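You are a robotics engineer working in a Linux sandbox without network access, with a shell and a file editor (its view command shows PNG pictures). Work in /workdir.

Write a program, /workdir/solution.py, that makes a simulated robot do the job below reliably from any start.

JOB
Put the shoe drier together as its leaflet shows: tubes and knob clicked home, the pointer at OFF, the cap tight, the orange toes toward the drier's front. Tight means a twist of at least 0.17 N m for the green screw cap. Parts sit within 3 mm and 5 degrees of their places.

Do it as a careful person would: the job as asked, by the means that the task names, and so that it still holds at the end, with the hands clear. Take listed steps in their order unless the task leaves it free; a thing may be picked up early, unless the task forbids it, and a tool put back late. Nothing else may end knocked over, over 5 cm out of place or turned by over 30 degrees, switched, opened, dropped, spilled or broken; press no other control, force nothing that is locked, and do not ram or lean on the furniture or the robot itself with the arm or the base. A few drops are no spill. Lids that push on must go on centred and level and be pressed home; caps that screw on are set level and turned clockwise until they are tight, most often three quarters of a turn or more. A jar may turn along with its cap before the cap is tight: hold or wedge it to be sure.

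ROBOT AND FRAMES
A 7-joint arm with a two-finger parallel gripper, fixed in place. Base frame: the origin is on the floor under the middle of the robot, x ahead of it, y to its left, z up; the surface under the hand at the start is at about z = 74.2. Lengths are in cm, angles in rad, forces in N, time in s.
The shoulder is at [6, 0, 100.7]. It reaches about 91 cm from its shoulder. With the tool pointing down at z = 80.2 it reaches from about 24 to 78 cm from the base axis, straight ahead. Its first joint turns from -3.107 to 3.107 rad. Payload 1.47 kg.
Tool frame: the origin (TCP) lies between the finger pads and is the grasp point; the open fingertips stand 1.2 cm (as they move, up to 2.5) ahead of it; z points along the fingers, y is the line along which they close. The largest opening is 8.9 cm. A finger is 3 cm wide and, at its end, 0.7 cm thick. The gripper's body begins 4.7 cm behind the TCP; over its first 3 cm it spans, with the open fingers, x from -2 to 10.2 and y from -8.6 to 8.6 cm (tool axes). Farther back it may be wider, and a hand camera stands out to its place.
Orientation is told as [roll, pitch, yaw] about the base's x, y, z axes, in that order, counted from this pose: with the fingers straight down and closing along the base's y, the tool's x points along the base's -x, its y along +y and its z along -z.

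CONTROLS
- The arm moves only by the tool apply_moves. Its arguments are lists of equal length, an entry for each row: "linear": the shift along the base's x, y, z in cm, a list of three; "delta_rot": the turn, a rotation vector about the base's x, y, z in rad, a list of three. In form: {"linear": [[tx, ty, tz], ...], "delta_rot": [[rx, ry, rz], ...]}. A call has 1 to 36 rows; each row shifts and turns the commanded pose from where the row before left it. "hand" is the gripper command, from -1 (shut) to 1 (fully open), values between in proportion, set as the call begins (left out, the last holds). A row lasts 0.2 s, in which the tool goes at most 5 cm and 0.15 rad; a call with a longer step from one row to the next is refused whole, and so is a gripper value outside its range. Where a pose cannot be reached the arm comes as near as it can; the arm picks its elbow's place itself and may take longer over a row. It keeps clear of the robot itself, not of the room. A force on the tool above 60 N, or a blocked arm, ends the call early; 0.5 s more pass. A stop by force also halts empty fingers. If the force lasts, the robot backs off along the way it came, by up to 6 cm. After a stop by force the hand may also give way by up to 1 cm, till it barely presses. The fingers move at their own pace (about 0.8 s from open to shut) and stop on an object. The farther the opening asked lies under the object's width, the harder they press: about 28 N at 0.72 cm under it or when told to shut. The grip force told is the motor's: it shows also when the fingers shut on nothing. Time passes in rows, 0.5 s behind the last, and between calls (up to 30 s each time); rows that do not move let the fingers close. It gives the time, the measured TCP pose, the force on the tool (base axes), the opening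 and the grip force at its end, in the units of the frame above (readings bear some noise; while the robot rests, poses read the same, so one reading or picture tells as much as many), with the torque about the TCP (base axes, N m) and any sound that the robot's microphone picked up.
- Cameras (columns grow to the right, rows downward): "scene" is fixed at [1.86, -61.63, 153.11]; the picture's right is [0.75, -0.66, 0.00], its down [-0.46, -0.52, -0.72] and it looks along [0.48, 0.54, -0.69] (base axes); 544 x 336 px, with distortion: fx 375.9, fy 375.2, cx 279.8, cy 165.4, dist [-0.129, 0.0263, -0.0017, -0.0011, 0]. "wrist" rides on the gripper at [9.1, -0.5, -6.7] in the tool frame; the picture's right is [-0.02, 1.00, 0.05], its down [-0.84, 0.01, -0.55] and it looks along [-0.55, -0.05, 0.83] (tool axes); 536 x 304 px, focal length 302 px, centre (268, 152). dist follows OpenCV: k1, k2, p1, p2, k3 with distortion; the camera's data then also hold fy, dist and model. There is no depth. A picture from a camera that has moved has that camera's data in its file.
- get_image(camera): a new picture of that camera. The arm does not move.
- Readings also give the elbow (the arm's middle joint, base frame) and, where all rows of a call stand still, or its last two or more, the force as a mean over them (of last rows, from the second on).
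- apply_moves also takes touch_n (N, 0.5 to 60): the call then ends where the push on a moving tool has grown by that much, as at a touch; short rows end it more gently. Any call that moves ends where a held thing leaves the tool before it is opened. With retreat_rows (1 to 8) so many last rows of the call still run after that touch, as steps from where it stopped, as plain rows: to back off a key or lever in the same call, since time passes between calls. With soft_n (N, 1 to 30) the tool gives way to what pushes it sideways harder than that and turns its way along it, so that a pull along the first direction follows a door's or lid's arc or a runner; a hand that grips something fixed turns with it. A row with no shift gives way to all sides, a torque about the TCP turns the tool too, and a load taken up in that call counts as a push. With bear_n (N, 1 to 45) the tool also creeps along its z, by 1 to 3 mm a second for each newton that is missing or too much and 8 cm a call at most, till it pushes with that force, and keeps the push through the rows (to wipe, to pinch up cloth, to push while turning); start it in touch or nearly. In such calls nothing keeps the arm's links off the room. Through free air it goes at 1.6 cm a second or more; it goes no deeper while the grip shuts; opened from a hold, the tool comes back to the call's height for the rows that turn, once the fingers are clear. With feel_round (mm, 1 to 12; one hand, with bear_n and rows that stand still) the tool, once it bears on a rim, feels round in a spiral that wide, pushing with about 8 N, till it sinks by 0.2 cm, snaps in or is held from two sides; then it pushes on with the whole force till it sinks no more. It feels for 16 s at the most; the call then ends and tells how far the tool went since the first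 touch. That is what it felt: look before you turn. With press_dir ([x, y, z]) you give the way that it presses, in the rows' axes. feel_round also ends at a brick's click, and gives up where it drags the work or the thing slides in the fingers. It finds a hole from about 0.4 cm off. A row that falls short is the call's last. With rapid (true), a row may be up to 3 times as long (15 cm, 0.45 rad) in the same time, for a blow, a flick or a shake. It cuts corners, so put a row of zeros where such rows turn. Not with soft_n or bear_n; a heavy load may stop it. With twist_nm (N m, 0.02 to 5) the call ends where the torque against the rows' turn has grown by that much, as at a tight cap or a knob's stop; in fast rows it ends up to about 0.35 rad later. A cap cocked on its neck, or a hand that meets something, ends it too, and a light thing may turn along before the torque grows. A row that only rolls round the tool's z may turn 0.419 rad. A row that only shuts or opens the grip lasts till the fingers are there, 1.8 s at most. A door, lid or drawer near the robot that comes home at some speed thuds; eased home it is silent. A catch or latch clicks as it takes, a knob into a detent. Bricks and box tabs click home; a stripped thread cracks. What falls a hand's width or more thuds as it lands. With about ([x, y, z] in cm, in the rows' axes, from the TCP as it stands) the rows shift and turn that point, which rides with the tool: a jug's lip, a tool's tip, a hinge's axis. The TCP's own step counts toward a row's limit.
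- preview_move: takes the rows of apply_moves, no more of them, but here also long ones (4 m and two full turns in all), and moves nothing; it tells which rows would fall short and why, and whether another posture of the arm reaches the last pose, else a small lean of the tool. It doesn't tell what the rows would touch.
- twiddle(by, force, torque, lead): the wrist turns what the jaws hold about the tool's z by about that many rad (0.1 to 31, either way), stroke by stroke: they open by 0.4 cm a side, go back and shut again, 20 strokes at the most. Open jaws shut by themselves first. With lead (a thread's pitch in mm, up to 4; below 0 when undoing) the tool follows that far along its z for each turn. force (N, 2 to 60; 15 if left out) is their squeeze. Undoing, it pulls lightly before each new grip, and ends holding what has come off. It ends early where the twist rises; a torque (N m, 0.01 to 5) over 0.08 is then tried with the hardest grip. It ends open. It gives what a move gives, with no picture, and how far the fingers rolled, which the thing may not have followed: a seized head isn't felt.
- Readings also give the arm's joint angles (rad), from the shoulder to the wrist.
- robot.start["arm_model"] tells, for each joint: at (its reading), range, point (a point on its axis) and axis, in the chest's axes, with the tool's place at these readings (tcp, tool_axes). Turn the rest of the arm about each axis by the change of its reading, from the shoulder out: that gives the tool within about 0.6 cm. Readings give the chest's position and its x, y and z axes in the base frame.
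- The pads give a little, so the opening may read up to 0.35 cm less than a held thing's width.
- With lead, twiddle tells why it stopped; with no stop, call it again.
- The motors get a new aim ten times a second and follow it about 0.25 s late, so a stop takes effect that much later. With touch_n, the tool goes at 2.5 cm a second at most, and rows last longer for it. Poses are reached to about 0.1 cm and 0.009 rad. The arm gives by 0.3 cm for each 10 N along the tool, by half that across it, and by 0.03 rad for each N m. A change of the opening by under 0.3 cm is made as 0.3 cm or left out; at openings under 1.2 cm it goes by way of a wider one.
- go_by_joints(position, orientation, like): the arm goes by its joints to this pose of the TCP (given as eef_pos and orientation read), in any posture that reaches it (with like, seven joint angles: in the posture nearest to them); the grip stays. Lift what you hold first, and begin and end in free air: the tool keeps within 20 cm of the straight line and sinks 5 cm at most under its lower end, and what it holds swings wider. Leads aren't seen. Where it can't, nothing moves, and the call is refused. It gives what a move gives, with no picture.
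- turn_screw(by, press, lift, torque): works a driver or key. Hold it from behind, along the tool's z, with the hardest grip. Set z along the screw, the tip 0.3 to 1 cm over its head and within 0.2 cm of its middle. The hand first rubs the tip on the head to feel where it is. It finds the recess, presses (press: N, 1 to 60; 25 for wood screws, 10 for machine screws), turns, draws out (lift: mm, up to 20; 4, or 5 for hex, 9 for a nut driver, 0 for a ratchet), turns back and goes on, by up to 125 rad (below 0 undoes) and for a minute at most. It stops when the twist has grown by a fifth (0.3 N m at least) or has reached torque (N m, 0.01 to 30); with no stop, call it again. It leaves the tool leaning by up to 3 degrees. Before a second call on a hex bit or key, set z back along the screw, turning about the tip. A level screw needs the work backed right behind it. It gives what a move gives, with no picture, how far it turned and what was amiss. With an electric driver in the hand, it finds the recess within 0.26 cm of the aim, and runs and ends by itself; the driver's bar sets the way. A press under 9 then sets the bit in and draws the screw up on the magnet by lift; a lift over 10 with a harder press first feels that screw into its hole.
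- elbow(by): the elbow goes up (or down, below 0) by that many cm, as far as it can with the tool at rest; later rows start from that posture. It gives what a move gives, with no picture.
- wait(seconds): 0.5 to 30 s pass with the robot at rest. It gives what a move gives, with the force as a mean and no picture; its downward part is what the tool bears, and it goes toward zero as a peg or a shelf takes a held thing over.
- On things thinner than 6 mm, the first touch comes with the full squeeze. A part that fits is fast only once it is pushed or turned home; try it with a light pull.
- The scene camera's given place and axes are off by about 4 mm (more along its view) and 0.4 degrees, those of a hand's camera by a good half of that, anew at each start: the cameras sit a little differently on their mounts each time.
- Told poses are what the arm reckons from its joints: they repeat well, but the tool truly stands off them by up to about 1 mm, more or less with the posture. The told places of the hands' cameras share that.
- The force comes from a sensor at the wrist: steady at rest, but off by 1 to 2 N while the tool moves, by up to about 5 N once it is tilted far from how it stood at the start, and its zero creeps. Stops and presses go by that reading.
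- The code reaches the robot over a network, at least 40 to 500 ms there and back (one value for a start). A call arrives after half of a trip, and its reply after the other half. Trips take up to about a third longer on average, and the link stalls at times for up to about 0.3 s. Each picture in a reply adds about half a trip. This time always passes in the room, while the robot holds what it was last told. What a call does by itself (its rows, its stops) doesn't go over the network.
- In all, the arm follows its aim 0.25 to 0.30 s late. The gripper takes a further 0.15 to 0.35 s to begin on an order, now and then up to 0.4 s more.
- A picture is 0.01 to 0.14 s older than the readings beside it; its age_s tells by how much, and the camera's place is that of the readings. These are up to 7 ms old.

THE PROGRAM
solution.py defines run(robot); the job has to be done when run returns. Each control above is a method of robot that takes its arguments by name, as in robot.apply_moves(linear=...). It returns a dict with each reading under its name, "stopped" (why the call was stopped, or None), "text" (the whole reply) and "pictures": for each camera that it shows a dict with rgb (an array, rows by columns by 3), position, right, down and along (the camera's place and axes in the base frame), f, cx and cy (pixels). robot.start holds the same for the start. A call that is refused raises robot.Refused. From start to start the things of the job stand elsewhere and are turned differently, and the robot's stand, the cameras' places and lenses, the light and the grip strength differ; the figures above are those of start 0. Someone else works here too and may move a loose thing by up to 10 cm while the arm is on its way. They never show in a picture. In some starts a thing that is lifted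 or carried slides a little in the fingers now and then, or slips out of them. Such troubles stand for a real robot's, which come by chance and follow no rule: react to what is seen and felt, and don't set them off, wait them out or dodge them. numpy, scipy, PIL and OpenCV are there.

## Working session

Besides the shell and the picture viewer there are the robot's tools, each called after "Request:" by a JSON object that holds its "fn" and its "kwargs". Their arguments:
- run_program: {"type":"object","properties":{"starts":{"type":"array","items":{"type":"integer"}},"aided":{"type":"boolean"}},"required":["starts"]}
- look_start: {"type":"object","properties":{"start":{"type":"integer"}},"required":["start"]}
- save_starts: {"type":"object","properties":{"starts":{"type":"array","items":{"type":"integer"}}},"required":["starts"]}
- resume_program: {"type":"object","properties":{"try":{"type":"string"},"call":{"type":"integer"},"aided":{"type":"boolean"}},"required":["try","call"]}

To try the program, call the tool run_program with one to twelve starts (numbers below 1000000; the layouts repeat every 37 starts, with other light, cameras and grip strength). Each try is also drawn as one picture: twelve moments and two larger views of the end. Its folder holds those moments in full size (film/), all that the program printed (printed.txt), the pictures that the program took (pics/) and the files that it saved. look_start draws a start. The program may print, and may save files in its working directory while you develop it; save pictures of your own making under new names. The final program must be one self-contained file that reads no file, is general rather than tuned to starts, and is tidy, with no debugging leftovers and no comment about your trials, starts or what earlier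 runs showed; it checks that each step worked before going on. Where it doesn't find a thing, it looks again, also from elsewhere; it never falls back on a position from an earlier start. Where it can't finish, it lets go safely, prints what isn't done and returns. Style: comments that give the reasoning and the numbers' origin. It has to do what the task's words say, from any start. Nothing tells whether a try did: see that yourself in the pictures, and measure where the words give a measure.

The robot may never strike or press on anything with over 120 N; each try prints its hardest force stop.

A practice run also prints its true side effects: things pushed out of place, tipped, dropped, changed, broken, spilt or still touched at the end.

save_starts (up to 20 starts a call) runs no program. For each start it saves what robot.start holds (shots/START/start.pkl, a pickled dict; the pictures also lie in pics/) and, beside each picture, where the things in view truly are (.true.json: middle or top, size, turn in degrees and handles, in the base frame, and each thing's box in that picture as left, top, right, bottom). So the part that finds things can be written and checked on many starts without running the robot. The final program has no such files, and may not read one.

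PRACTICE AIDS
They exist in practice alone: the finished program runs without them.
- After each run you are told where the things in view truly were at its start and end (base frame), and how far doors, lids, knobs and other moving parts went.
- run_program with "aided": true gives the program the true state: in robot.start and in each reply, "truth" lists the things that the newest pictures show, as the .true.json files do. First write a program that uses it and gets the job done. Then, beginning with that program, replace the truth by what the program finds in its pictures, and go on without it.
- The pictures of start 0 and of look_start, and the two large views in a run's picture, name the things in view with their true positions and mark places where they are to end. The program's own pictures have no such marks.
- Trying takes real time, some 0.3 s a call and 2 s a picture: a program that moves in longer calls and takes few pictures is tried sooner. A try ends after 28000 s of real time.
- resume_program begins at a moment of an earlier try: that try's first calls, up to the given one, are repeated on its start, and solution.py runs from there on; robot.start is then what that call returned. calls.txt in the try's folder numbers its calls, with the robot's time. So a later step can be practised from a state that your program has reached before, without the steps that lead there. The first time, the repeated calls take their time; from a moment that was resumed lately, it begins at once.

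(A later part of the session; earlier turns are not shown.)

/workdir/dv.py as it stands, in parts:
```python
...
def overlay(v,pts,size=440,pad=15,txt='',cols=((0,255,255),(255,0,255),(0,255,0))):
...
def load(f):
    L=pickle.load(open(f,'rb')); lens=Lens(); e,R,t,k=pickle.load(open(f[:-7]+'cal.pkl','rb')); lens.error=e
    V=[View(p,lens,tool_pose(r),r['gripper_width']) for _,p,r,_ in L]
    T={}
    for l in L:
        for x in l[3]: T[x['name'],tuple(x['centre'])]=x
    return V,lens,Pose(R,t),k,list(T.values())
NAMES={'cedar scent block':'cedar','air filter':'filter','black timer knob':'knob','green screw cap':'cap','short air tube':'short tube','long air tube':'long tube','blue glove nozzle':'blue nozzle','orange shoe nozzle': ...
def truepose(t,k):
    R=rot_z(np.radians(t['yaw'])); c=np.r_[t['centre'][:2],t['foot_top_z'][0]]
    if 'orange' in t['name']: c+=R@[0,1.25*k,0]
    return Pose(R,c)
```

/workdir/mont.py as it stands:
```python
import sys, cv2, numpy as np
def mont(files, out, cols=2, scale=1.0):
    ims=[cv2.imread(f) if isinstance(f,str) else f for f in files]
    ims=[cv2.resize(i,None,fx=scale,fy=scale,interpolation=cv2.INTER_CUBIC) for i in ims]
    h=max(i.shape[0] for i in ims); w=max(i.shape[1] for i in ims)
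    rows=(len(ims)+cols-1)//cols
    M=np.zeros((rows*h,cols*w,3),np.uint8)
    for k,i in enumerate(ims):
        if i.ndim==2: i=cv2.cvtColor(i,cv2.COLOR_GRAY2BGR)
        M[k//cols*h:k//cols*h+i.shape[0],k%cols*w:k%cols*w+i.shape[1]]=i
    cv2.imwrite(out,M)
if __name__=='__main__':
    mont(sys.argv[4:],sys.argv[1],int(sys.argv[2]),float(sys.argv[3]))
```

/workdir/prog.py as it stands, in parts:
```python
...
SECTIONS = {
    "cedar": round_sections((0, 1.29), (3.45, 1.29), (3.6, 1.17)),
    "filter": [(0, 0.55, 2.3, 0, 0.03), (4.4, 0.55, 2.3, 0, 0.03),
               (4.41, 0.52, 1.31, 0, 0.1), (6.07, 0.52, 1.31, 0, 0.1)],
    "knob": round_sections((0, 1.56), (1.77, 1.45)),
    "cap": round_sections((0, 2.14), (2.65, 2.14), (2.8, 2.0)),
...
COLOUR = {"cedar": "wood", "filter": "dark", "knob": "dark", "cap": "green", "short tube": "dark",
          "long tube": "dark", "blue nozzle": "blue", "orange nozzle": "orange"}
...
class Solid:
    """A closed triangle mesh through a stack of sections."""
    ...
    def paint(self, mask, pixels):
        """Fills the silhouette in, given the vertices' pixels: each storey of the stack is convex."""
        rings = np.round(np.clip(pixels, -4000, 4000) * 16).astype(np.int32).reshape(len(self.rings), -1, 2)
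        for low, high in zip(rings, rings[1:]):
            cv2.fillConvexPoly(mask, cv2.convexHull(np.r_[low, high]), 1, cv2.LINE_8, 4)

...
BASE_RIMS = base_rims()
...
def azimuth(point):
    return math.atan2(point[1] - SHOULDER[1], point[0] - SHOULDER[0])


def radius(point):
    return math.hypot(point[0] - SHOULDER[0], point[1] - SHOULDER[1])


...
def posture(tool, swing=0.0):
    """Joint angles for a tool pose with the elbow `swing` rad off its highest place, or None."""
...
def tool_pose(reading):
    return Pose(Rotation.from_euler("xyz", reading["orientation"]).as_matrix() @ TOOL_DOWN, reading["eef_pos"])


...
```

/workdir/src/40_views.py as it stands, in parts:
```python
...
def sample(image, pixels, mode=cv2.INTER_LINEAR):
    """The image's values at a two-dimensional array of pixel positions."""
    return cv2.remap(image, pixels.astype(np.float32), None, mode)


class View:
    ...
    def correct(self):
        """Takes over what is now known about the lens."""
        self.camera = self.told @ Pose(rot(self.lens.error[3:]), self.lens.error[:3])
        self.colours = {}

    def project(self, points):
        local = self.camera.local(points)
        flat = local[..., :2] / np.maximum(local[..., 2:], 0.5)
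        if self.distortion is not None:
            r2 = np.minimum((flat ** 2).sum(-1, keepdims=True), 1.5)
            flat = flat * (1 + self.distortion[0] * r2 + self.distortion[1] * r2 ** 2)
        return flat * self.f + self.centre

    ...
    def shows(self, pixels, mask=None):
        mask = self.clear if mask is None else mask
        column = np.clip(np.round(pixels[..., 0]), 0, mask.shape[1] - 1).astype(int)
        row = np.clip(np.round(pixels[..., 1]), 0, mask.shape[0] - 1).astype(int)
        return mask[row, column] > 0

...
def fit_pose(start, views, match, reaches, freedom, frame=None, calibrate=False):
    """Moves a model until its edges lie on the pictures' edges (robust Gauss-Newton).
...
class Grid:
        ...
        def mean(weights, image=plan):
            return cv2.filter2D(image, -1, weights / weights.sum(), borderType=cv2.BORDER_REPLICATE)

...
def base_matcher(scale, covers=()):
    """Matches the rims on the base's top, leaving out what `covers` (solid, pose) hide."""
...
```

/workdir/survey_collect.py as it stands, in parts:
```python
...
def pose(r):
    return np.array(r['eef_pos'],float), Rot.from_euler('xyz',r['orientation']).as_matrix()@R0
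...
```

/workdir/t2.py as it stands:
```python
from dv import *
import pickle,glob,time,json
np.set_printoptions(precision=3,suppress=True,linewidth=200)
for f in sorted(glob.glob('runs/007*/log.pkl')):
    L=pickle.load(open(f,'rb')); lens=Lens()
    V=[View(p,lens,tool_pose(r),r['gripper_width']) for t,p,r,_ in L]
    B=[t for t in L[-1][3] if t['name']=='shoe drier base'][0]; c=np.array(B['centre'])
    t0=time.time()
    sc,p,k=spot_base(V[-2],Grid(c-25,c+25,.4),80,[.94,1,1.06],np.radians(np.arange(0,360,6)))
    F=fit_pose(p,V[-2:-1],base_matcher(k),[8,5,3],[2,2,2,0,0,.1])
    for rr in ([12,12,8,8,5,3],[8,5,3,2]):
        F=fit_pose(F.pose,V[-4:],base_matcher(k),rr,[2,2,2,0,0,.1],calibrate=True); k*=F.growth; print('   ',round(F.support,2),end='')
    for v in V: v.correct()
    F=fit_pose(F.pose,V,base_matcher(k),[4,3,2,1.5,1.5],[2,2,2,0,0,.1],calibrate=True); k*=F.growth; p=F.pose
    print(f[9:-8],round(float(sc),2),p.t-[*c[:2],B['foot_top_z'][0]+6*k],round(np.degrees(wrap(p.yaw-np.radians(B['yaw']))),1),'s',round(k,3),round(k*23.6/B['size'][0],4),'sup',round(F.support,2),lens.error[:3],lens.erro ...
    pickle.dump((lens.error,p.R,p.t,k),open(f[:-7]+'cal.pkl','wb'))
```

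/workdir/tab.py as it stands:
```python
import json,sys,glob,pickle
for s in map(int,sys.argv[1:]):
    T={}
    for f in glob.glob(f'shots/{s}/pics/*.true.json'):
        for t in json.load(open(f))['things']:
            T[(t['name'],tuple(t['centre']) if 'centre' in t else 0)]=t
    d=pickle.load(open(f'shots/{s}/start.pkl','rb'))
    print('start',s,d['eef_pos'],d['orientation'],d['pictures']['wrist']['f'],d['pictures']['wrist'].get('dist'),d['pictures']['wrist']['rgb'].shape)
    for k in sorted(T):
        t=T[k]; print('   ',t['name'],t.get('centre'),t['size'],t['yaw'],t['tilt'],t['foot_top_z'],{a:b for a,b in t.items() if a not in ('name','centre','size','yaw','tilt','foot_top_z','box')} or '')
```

View /workdir/v/a.png

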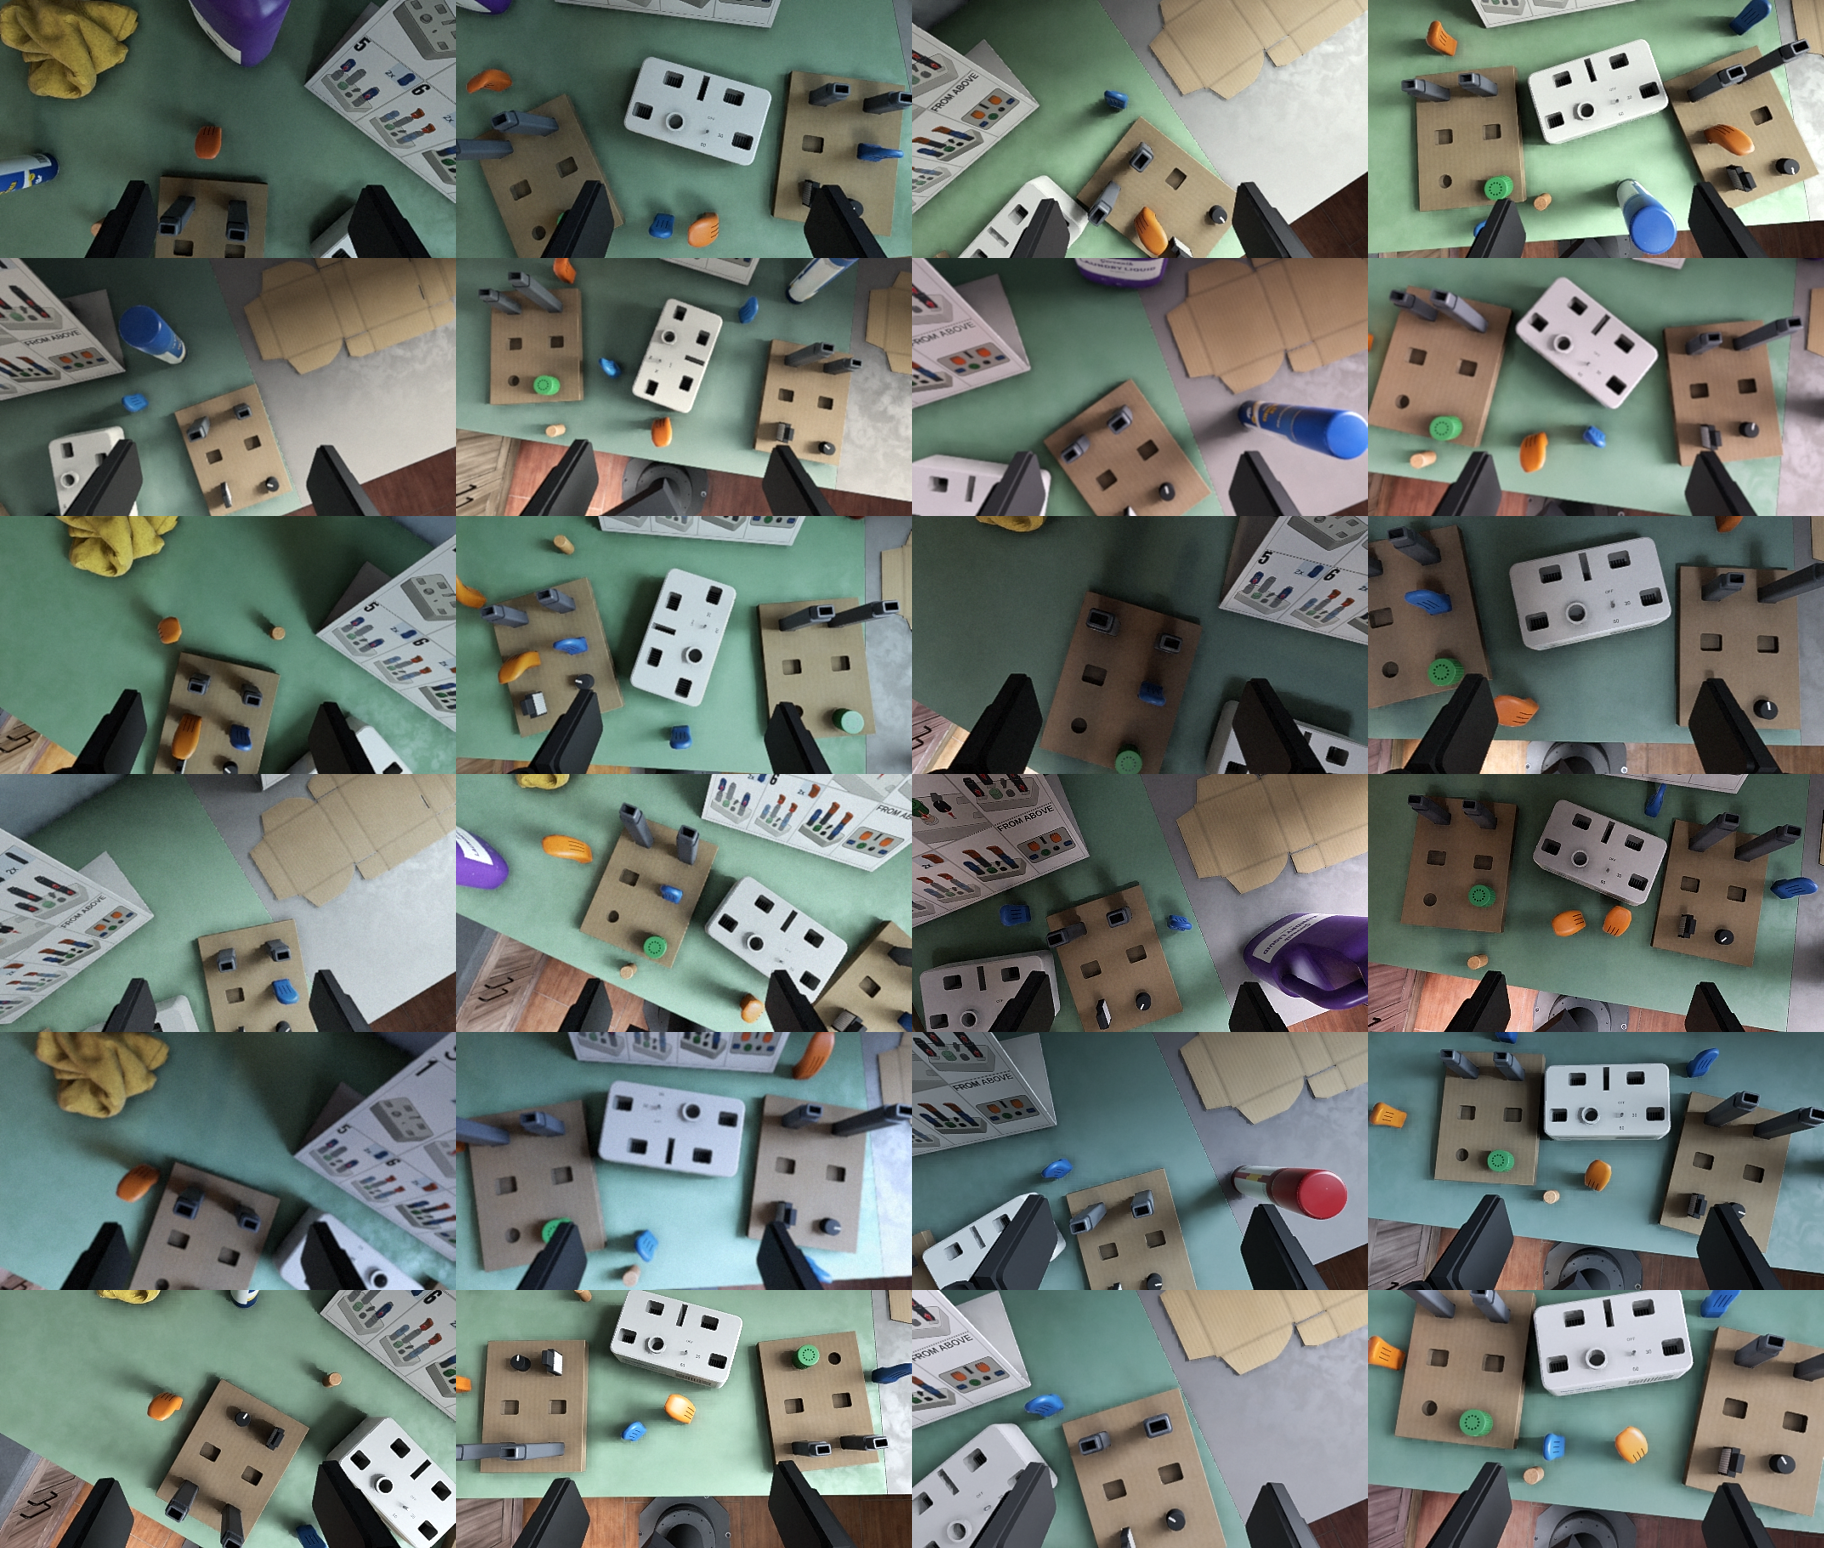

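```bash
cd /workdir && cat > t3.py <<'E'
from dv import *
f='runs/007_start24/log.pkl'
V,lens,B,k,T=load(f); L=pickle.load(open(f,'rb'))
print([ (t['centre'],t['yaw'],t['foot_top_z']) for t in T if 'base' in t['name']])
F=fit_pose(B,V[-4:],base_matcher(k),[8,5,3,2,1.5],[2,2,2,0,0,.1],calibrate=True); k*=F.growth; print(F.pose.t,k,lens.error,F.spread)
ims=[]
for v,l in zip(V,L):
    v.correct()
    G=fit_pose(F.pose,[v],base_matcher(k),[5,3,2,1.5],[2,2,0,0,0,.1]); print(l[0],G.pose.t-F.pose.t,round(G.support,2),G.count,l[1].get('age_s'),v.tool.t, l[2]['stopped'])
    if G.count>50: ims.append(overlay(v,F.pose(BASE_RIMS[0][::2]*k),400))
mont(ims,'v/a.png',4)
E
python3 t3.py
```

```text
[([39.9, 43.0, 78.1], -24.0, [74.4, 81.8])]
[39.912 43.025 79.551] 1.0738134245022786 [-0.032  0.022  0.005 -0.003 -0.001 -0.001] [0.021 0.021 0.537 0.    0.    0.004]
survey [0. 0. 0.] 0.0 0 0.045 [ -6.91  63.19 111.6 ] None
survey [ 0.078  0.115 -0.   ] 0.48 12 0.04 [ 15.37  63.82 111.64] None
survey [ 0.319 -0.069 -0.   ] 0.98 243 0.023 [ 36.65  56.66 111.59] None
survey [-0.116  0.168 -0.   ] 1.0 217 0.041 [ 54.19  42.79 111.68] None
survey [-0.315  0.514  0.   ] 1.0 16 0.047 [ 65.95  23.58 111.61] None
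survey [0. 0. 0.] 0.0 0 0.039 [ 70.37   1.65 111.68] None
survey [-0.065  0.815  0.   ] 0.32 8 0.048 [ 46.37   0.91 111.33] None
survey [-0.167  0.062  0.   ] 0.42 128 0.037 [ 42.17  17.9  111.34] None
survey [0.473 0.634 0.   ] 1.0 302 0.052 [ 31.23  31.46 111.41] None
survey [ 0.598  0.156 -0.   ] 0.43 129 0.031 [ 15.53  39.12 111.38] None
survey [0.034 0.478 0.   ] 0.26 31 0.027 [ -1.97  39.48 111.38] None
cal [0.015 0.009 0.   ] 1.0 291 0.028 [ 40.97  37.1  108.02] None
cal [ 0.013 -0.015 -0.   ] 1.0 302 0.043 [ 45.91  43.66 108.01] None
cal [-0.014 -0.006 -0.   ] 0.98 297 0.045 [ 39.09  48.93 108.03] None
cal [-0.005  0.018  0.   ] 0.99 270 0.046 [ 33.93  42.61 108.  ] None
```

```bash
cd /workdir && cat runs/007_start0/printed.txt | cut -c1-400; cat runs/007_start0/calls.txt | cut -c1-200 | head -40 | tail -22; cat > t3.py <<'E'
from dv import *
for s in (0,3,4,21,2):
    L=pickle.load(open(f'runs/007_start{s}/log.pkl','rb'))
    print(s,[(l[0][0],round(radius(l[2]['eef_pos'])),round(np.degrees(azimuth(l[2]['eef_pos'])))) for l in L])
L=pickle.load(open(f'runs/007_start0/log.pkl','rb'))
for l in L: print(l[2]['joint angles'],posture(tool_pose(l[2])),l[2]['elbow'],l[2]['time'])
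E
python3 t3.py; python3 tab.py 1 38 | cut -c1-70
```

```text
refused it found no way there; nothing moved
refused it found no way there; nothing moved
6 7.4 s go_by_joints
7 7.5 s get_image
8 9.5 s go_by_joints
9 9.7 s get_image
10 10.9 s go_by_joints
11 11.0 s get_image
12 12.4 s go_by_joints
13 12.5 s get_image
14 14.6 s go_by_joints
15 14.7 s get_image
16 16.8 s go_by_joints
17 16.9 s get_image
18 18.3 s go_by_joints
19 18.4 s get_image
20 22.5 s go_by_joints
21 22.6 s get_image
22 25.2 s go_by_joints
23 25.3 s get_image
24 27.8 s go_by_joints
25 27.9 s get_image
26 30.4 s go_by_joints
27 30.6 s get_image
0 [('s', 64, 36), ('s', 64, 16), ('s', 64, -4), ('s', 64, -24), ('s', 64, -44), ('s', 64, -64), ('s', 40, -14), ('s', 40, 11), ('s', 40, 36), ('c', 46, -19), ('c', 54, -18), ('c', 54, -9), ('c', 46, -8)]
3 [('s', 63, -51), ('s', 63, -31), ('s', 63, -11), ('s', 63, 9), ('s', 63, 29), ('s', 63, 49), ('s', 38, 49), ('s', 39, 24), ('s', 39, -1), ('s', 39, -26), ('c', 39, -8), ('c', 47, -6), ('c', 47, 4), ('c', 39, 6)]
4 [('s', 63, 50), ('s', 63, 30), ('s', 63, 10), ('s', 63, -10), ('s', 63, -30), ('s', 63, -50), ('s', 39, -25), ('s', 39, 0), ('s', 39, 25), ('s', 39, 50), ('c', 49, -5), ('c', 57, -4), ('c', 57, 5), ('c', 48, 6)]
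21 [('s', 64, 53), ('s', 64, 33), ('s', 64, 13), ('s', 64, -7), ('s', 64, -27), ('s', 64, -47), ('s', 39, -22), ('s', 39, 3), ('s', 39, 28), ('s', 39, 53), ('c', 44, -3), ('c', 52, -1), ('c', 52, 8), ('c', 44, 9)]
2 [('s', 63, -4), ('s', 63, 16), ('s', 63, 36), ('s', 63, 56), ('s', 63, 76), ('s', 63, 96), ('s', 39, 96), ('s', 39, 71), ('s', 39, 46), ('s', 39, 21), ('s', 39, -4), ('c', 50, 42), ('c', 59, 42), ('c', 59, 51), ('c', 50, 52)]
[0.637, 0.129, -0.01, 1.7, 0.01, 0.731, -0.014] [ 0.628  0.13   0.     1.7    0.009  0.731 -0.013] [13.31, 5.3, 129.11] 4.3
[0.295, 0.129, -0.019, 1.7, 0.01, 0.731, -0.019] [ 0.277  0.13   0.     1.7    0.007  0.732 -0.017] [14.6, 2.47, 129.11] 5.9
[-0.045, 0.129, -0.03, 1.702, 0.024, 0.73, -0.03] [-0.074  0.129  0.     1.702  0.018  0.73  -0.027] [15.01, -0.62, 129.09] 7.4
[-0.398, 0.127, -0.021, 1.702, 0.01, 0.731, -0.016] [-0.418  0.129  0.     1.699  0.006  0.734 -0.014] [14.21, -3.6, 129.13] 9.5
[-0.764, 0.127, -0.005, 1.702, 0.012, 0.731, -0.017] [-0.77   0.127  0.     1.703  0.01   0.732 -0.015] [12.39, -6.2, 129.11] 10.9
[-1.086, 0.126, -0.037, 1.705, 0.014, 0.728, -0.019] [-1.119  0.126  0.     1.705  0.005  0.728 -0.013] [10.02, -7.89, 129.1] 12.4
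[-0.251, -0.763, 0.005, 2.545, 0.01, 0.7, -0.017] [-0.244 -0.763  0.     2.546  0.004  0.699 -0.012] [-9.9, 4.1, 125.5] 14.6
[0.182, -0.761, 0.002, 2.545, 0.016, 0.696, -0.028] [ 0.183 -0.76   0.     2.544  0.012  0.697 -0.026] [-10.09, -2.92, 125.49] 16.8
[0.604, -0.764, 0.014, 2.548, 0.031, 0.693, -0.033] [ 0.622 -0.765  0.     2.548  0.013  0.694 -0.021] [-7.61, -9.3, 125.5] 18.3
[-0.23, -0.079, -0.096, 1.805, -0.005, 1.412, 2.21] [-0.332 -0.078  0.     1.804  0.002  1.414  2.203] [8.69, -1.19, 130.3] 22.5
[-0.258, 0.216, -0.066, 1.449, 0.014, 1.477, 0.71] [-0.314  0.216  0.     1.451  0.     1.475  0.72 ] [17.0, -3.22, 128.21] 25.2
[-0.168, 0.213, 0.019, 1.454, -0.007, 1.473, -0.714] [-0.151  0.213  0.     1.454 -0.003  1.474 -0.717] [17.18, -1.81, 128.21] 27.8
[-0.201, -0.08, 0.061, 1.808, 0.007, 1.41, -2.206] [-0.136 -0.08   0.     1.808  0.     1.41  -2.201] [8.91, -0.3, 130.3] 30.4
start 1 [41.96, -6.81, 107.86] [0.0, 0.0, 0.002] 246.8 None (304, 536,
    air filter [47.6, -7.3, 77.4] [1.3, 4.9, 6.5] 85.0 0 [74.1, 80.6] 
    black timer knob [48.1, -15.6, 76.4] [3.3, 3.3, 1.9] -96.0 0 [75.4
    blue glove nozzle [38.6, 7.2, 77.5] [4.5, 3.1, 8.5] 69.0 0 [73.3, 
    blue glove nozzle [46.2, 10.2, 77.5] [4.5, 3.1, 8.5] 118.0 0 [73.3
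    cedar scent block [49.4, 57.4, 75.2] [2.8, 2.8, 3.8] 156.0 0 [73.3
    green screw cap [43.6, 37.2, 76.9] [4.6, 4.6, 3.0] -1.0 0 [75.4, 7
    long air tube [61.3, 39.1, 81.6] [3.6, 2.8, 14.9] 99.0 0 [74.1, 89
    long air tube [65.5, -19.4, 81.6] [3.6, 2.8, 14.9] 85.0 0 [74.1, 8
    orange shoe nozzle [49.1, 47.9, 78.7] [4.9, 5.7, 9.0] -81.0 0 [74.
    orange shoe nozzle [55.8, -7.9, 78.7] [4.9, 5.7, 9.0] -95.0 0 [74.
    packing insert [56.2, -13.3, 74.4] [22.3, 29.7, 2.1] -95.0 0 [73.3
    shoe drier base [60.6, 12.7, 77.1] [25.1, 14.4, 7.6] -95.0 0 [73.3
    short air tube [59.6, 49.6, 78.9] [3.6, 2.8, 9.6] -80.0 0 [74.1, 8
    short air tube [66.3, -8.8, 78.9] [3.6, 2.8, 9.6] -96.0 0 [74.1, 8
start 38 [43.11, 24.84, 106.82] [-0.001, 0.002, 0.007] 244.8 None (304
    air filter [47.6, -7.3, 77.4] [1.3, 4.9, 6.5] 85.0 0 [74.1, 80.6] 
    black timer knob [48.1, -15.6, 76.4] [3.3, 3.3, 1.9] -96.0 0 [75.4
    blue glove nozzle [38.6, 7.2, 77.5] [4.5, 3.1, 8.5] 69.0 0 [73.3, 
    blue glove nozzle [46.2, 10.2, 77.5] [4.5, 3.1, 8.5] 118.0 0 [73.3
    cedar scent block [49.5, 57.4, 75.2] [2.8, 2.8, 3.8] 156.0 0 [73.3
    green screw cap [43.6, 37.2, 76.9] [4.6, 4.6, 3.0] -1.0 0 [75.4, 7
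    long air tube [61.3, 39.1, 81.6] [3.6, 2.8, 14.9] 99.0 0 [74.1, 89
    long air tube [65.5, -19.4, 81.6] [3.6, 2.8, 14.9] 85.0 0 [74.1, 8
    orange shoe nozzle [49.1, 47.9, 78.7] [4.9, 5.7, 9.0] -81.0 0 [74.
    orange shoe nozzle [55.8, -7.9, 78.7] [4.9, 5.7, 9.0] -95.0 0 [74.
    packing insert [50.8, 42.8, 74.4] [22.3, 29.7, 2.1] -81.0 0 [73.3,
    shoe drier base [60.6, 12.7, 77.1] [25.1, 14.4, 7.6] -95.0 0 [73.3
    short air tube [59.6, 49.6, 78.9] [3.6, 2.8, 9.6] -80.0 0 [74.1, 8
    short air tube [66.3, -8.8, 78.9] [3.6, 2.8, 9.6] -96.0 0 [74.1, 8
```

```bash
cd /workdir && python3 - <<'E'
s=open('t2.py').read()
a=s.index("    for rr in"); b=s.index("    for v in V: v.correct()")
s=s[:a]+"""    W=[v for v in V if v.shows(v.project(F.pose(BASE_RIMS[0]*k))).mean()>.6]
    for rr in ([12,10,8,6,4,3],[6,4,3,2]):
        F=fit_pose(F.pose,W,base_matcher(k),rr,[2,2,2,0,0,.1],calibrate=True); k*=F.growth; print('   ',len(W),round(F.support,2),end='')
"""+s[b:]
open('t2.py','w').write(s)
E
python3 t2.py
cat > t3.py <<'E'
from dv import *
cols={'wood':(0,200,255),'dark':(0,0,0),'green':(0,160,0),'blue':(255,0,0),'orange':(0,60,255)}
ims=[]
for f in sorted(glob.glob('runs/007*/log.pkl')):
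    V,lens,B,k,T=load(f)
    g=np.array([[x,y,0] for x in np.arange(-10,10.1,1) for y in (0.3,1.2)])*k
    W=[np.median(sample(v.rgb,v.project(B(g))[None])[0],0) for v in V if v.shows(v.project(B(g))).mean()>.8]
    w=np.median([x/x.mean() for x in W],0); print(f[9:-8],w,[int(x.max()) for x in W])
    im=np.full((400,400,3),255,np.uint8)
    def plot(px,c,n):
        if not len(px): return
        px=px[np.random.randint(len(px),size=n)]/w+8; u=np.log(px[:,0]/px[:,1]); vv=np.log(px[:,2]/px[:,1])
        im[(200-vv*130).astype(int).clip(0,399),(220+u*130).astype(int).clip(0,399)]=c
    for x in np.arange(-1.5,1.6,.5): im[int(200-x*130)]=230; im[:,min(399,int(220+x*130))]=230
    im[200]=150; im[:,220]=150
    for v in V: plot(v.rgb[v.clear>0],(190,190,150),600)
    for v in V:
        for t in T:
            if t['name'] in NAMES:
                n=NAMES[t['name']]; S=Solid(SECTIONS[n],k); m=np.zeros_like(v.clear); S.paint(m,v.project(truepose(t,k)(S.vertices)))
                m=cv2.erode(m&v.clear,np.ones((5,5),np.uint8)); plot(v.rgb[m>0],cols[COLOUR[n]],25 if COLOUR[n]=='dark' else 80)
    cv2.putText(im,f[9:-8],(3,14),0,.5,(0,0,255),1); ims.append(im)
mont(ims,'v/a.png',4)
E
python3 t3.py
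```

```text
    7 0.96    7 1.0start0 0.58 [-0.024 -0.033  0.075] 0.1 s 0.932 1.0002 sup 1.0 [ 0.05  -0.018  0.118] [-1.092 -1.436  1.267] 1.5
    10 0.94    10 0.98start13 0.62 [-0.081  0.096 -0.016] 0.1 s 1.038 0.9998 sup 0.99 [-0.213 -0.079  0.061] [1.494 2.141 3.817] 1.5
    10 0.89    10 0.96start19 0.48 [-0.06  -0.036 -0.031] -0.2 s 0.92 0.9962 sup 0.95 [0.278 0.325 0.163] [-1.059  1.782  2.265] 1.5
    9 0.86    9 0.91start2 0.58 [-0.083 -0.059  0.099] 0.0 s 0.945 0.9959 sup 0.94 [-0.066  0.18   0.042] [ 0.558 -0.284 -0.524] 1.5
    7 0.93    7 0.98start21 0.62 [-0.074  0.028  0.016] 0.2 s 1.004 0.996 sup 0.98 [ 0.069  0.029 -0.275] [-3.847 -1.397  0.444] 1.4
    9 0.95    9 0.99start24 0.53 [ 0.011  0.028 -0.008] -0.4 s 1.045 0.9986 sup 0.99 [0.018 0.353 0.082] [-5.631 -3.056  1.73 ] 1.4
    8 0.91    8 0.98start3 0.54 [ 0.039  0.058 -0.017] -0.3 s 1.065 0.9969 sup 0.99 [-0.157 -0.299 -0.212] [ 2.722  2.779 -4.818] 1.5
    10 0.98    10 1.0start34 0.51 [ 0.087 -0.069 -0.008] 0.1 s 0.97 1.0002 sup 1.0 [-0.161 -0.051 -0.409] [-0.085 -4.365 -2.365] 1.5
    9 0.82    9 0.91start4 0.57 [ 0.062 -0.021  0.152] -0.4 s 1.07 0.9942 sup 0.93 [0.12  0.048 0.224] [-1.684  2.665  0.063] 1.5
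    9 0.95    9 0.98start5 0.64 [-0.148  0.056 -0.028] -0.0 s 0.945 1.0002 sup 0.99 [ 0.189  0.093 -0.08 ] [-0.93   1.86  -0.121] 1.5
    11 0.93    11 0.98start6 0.59 [ 0.079 -0.043  0.032] 0.4 s 0.945 0.9998 sup 0.98 [0.135 0.346 0.208] [ 0.703 -5.261  0.902] 1.5
    9 0.91    9 0.97start8 0.63 [-0.017 -0.019  0.045] 0.4 s 1.047 1.0007 sup 0.98 [-0.175  0.02  -0.157] [-0.84   0.098  3.484] 1.5
start0 [0.931 1.02  1.05 ] [189, 176, 175, 192, 189, 175]
start13 [0.996 1.015 0.99 ] [215, 229, 231, 246, 210, 216, 226]
start19 [1.016 1.011 0.972] [186, 200, 186, 218, 199, 177, 194, 186, 183, 197, 188]
start2 [1.026 0.967 1.006] [200, 198, 202, 211, 199, 198, 189, 207, 195]
start21 [0.943 1.015 1.041] [216, 226, 227, 226, 228, 213]
start24 [0.982 0.991 1.026] [111, 177, 173, 148, 139, 164, 163]
start3 [0.962 1.009 1.03 ] [193, 221, 189, 208, 187, 214, 203, 195]
start34 [1.046 0.97  0.986] [119, 142, 161, 139, 111, 129, 118, 127, 134]
start4 [0.905 0.981 1.114] [214, 218, 224, 213, 205, 212, 222, 223]
start5 [0.937 1.006 1.057] [199, 196, 197, 185, 200, 183, 193, 172]
start6 [0.978 1.003 1.018] [238, 226, 219, 221, 224, 224, 237, 226, 235]
start8 [0.976 0.988 1.036] [193, 212, 191, 223, 208, 212, 214, 203, 209]
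```

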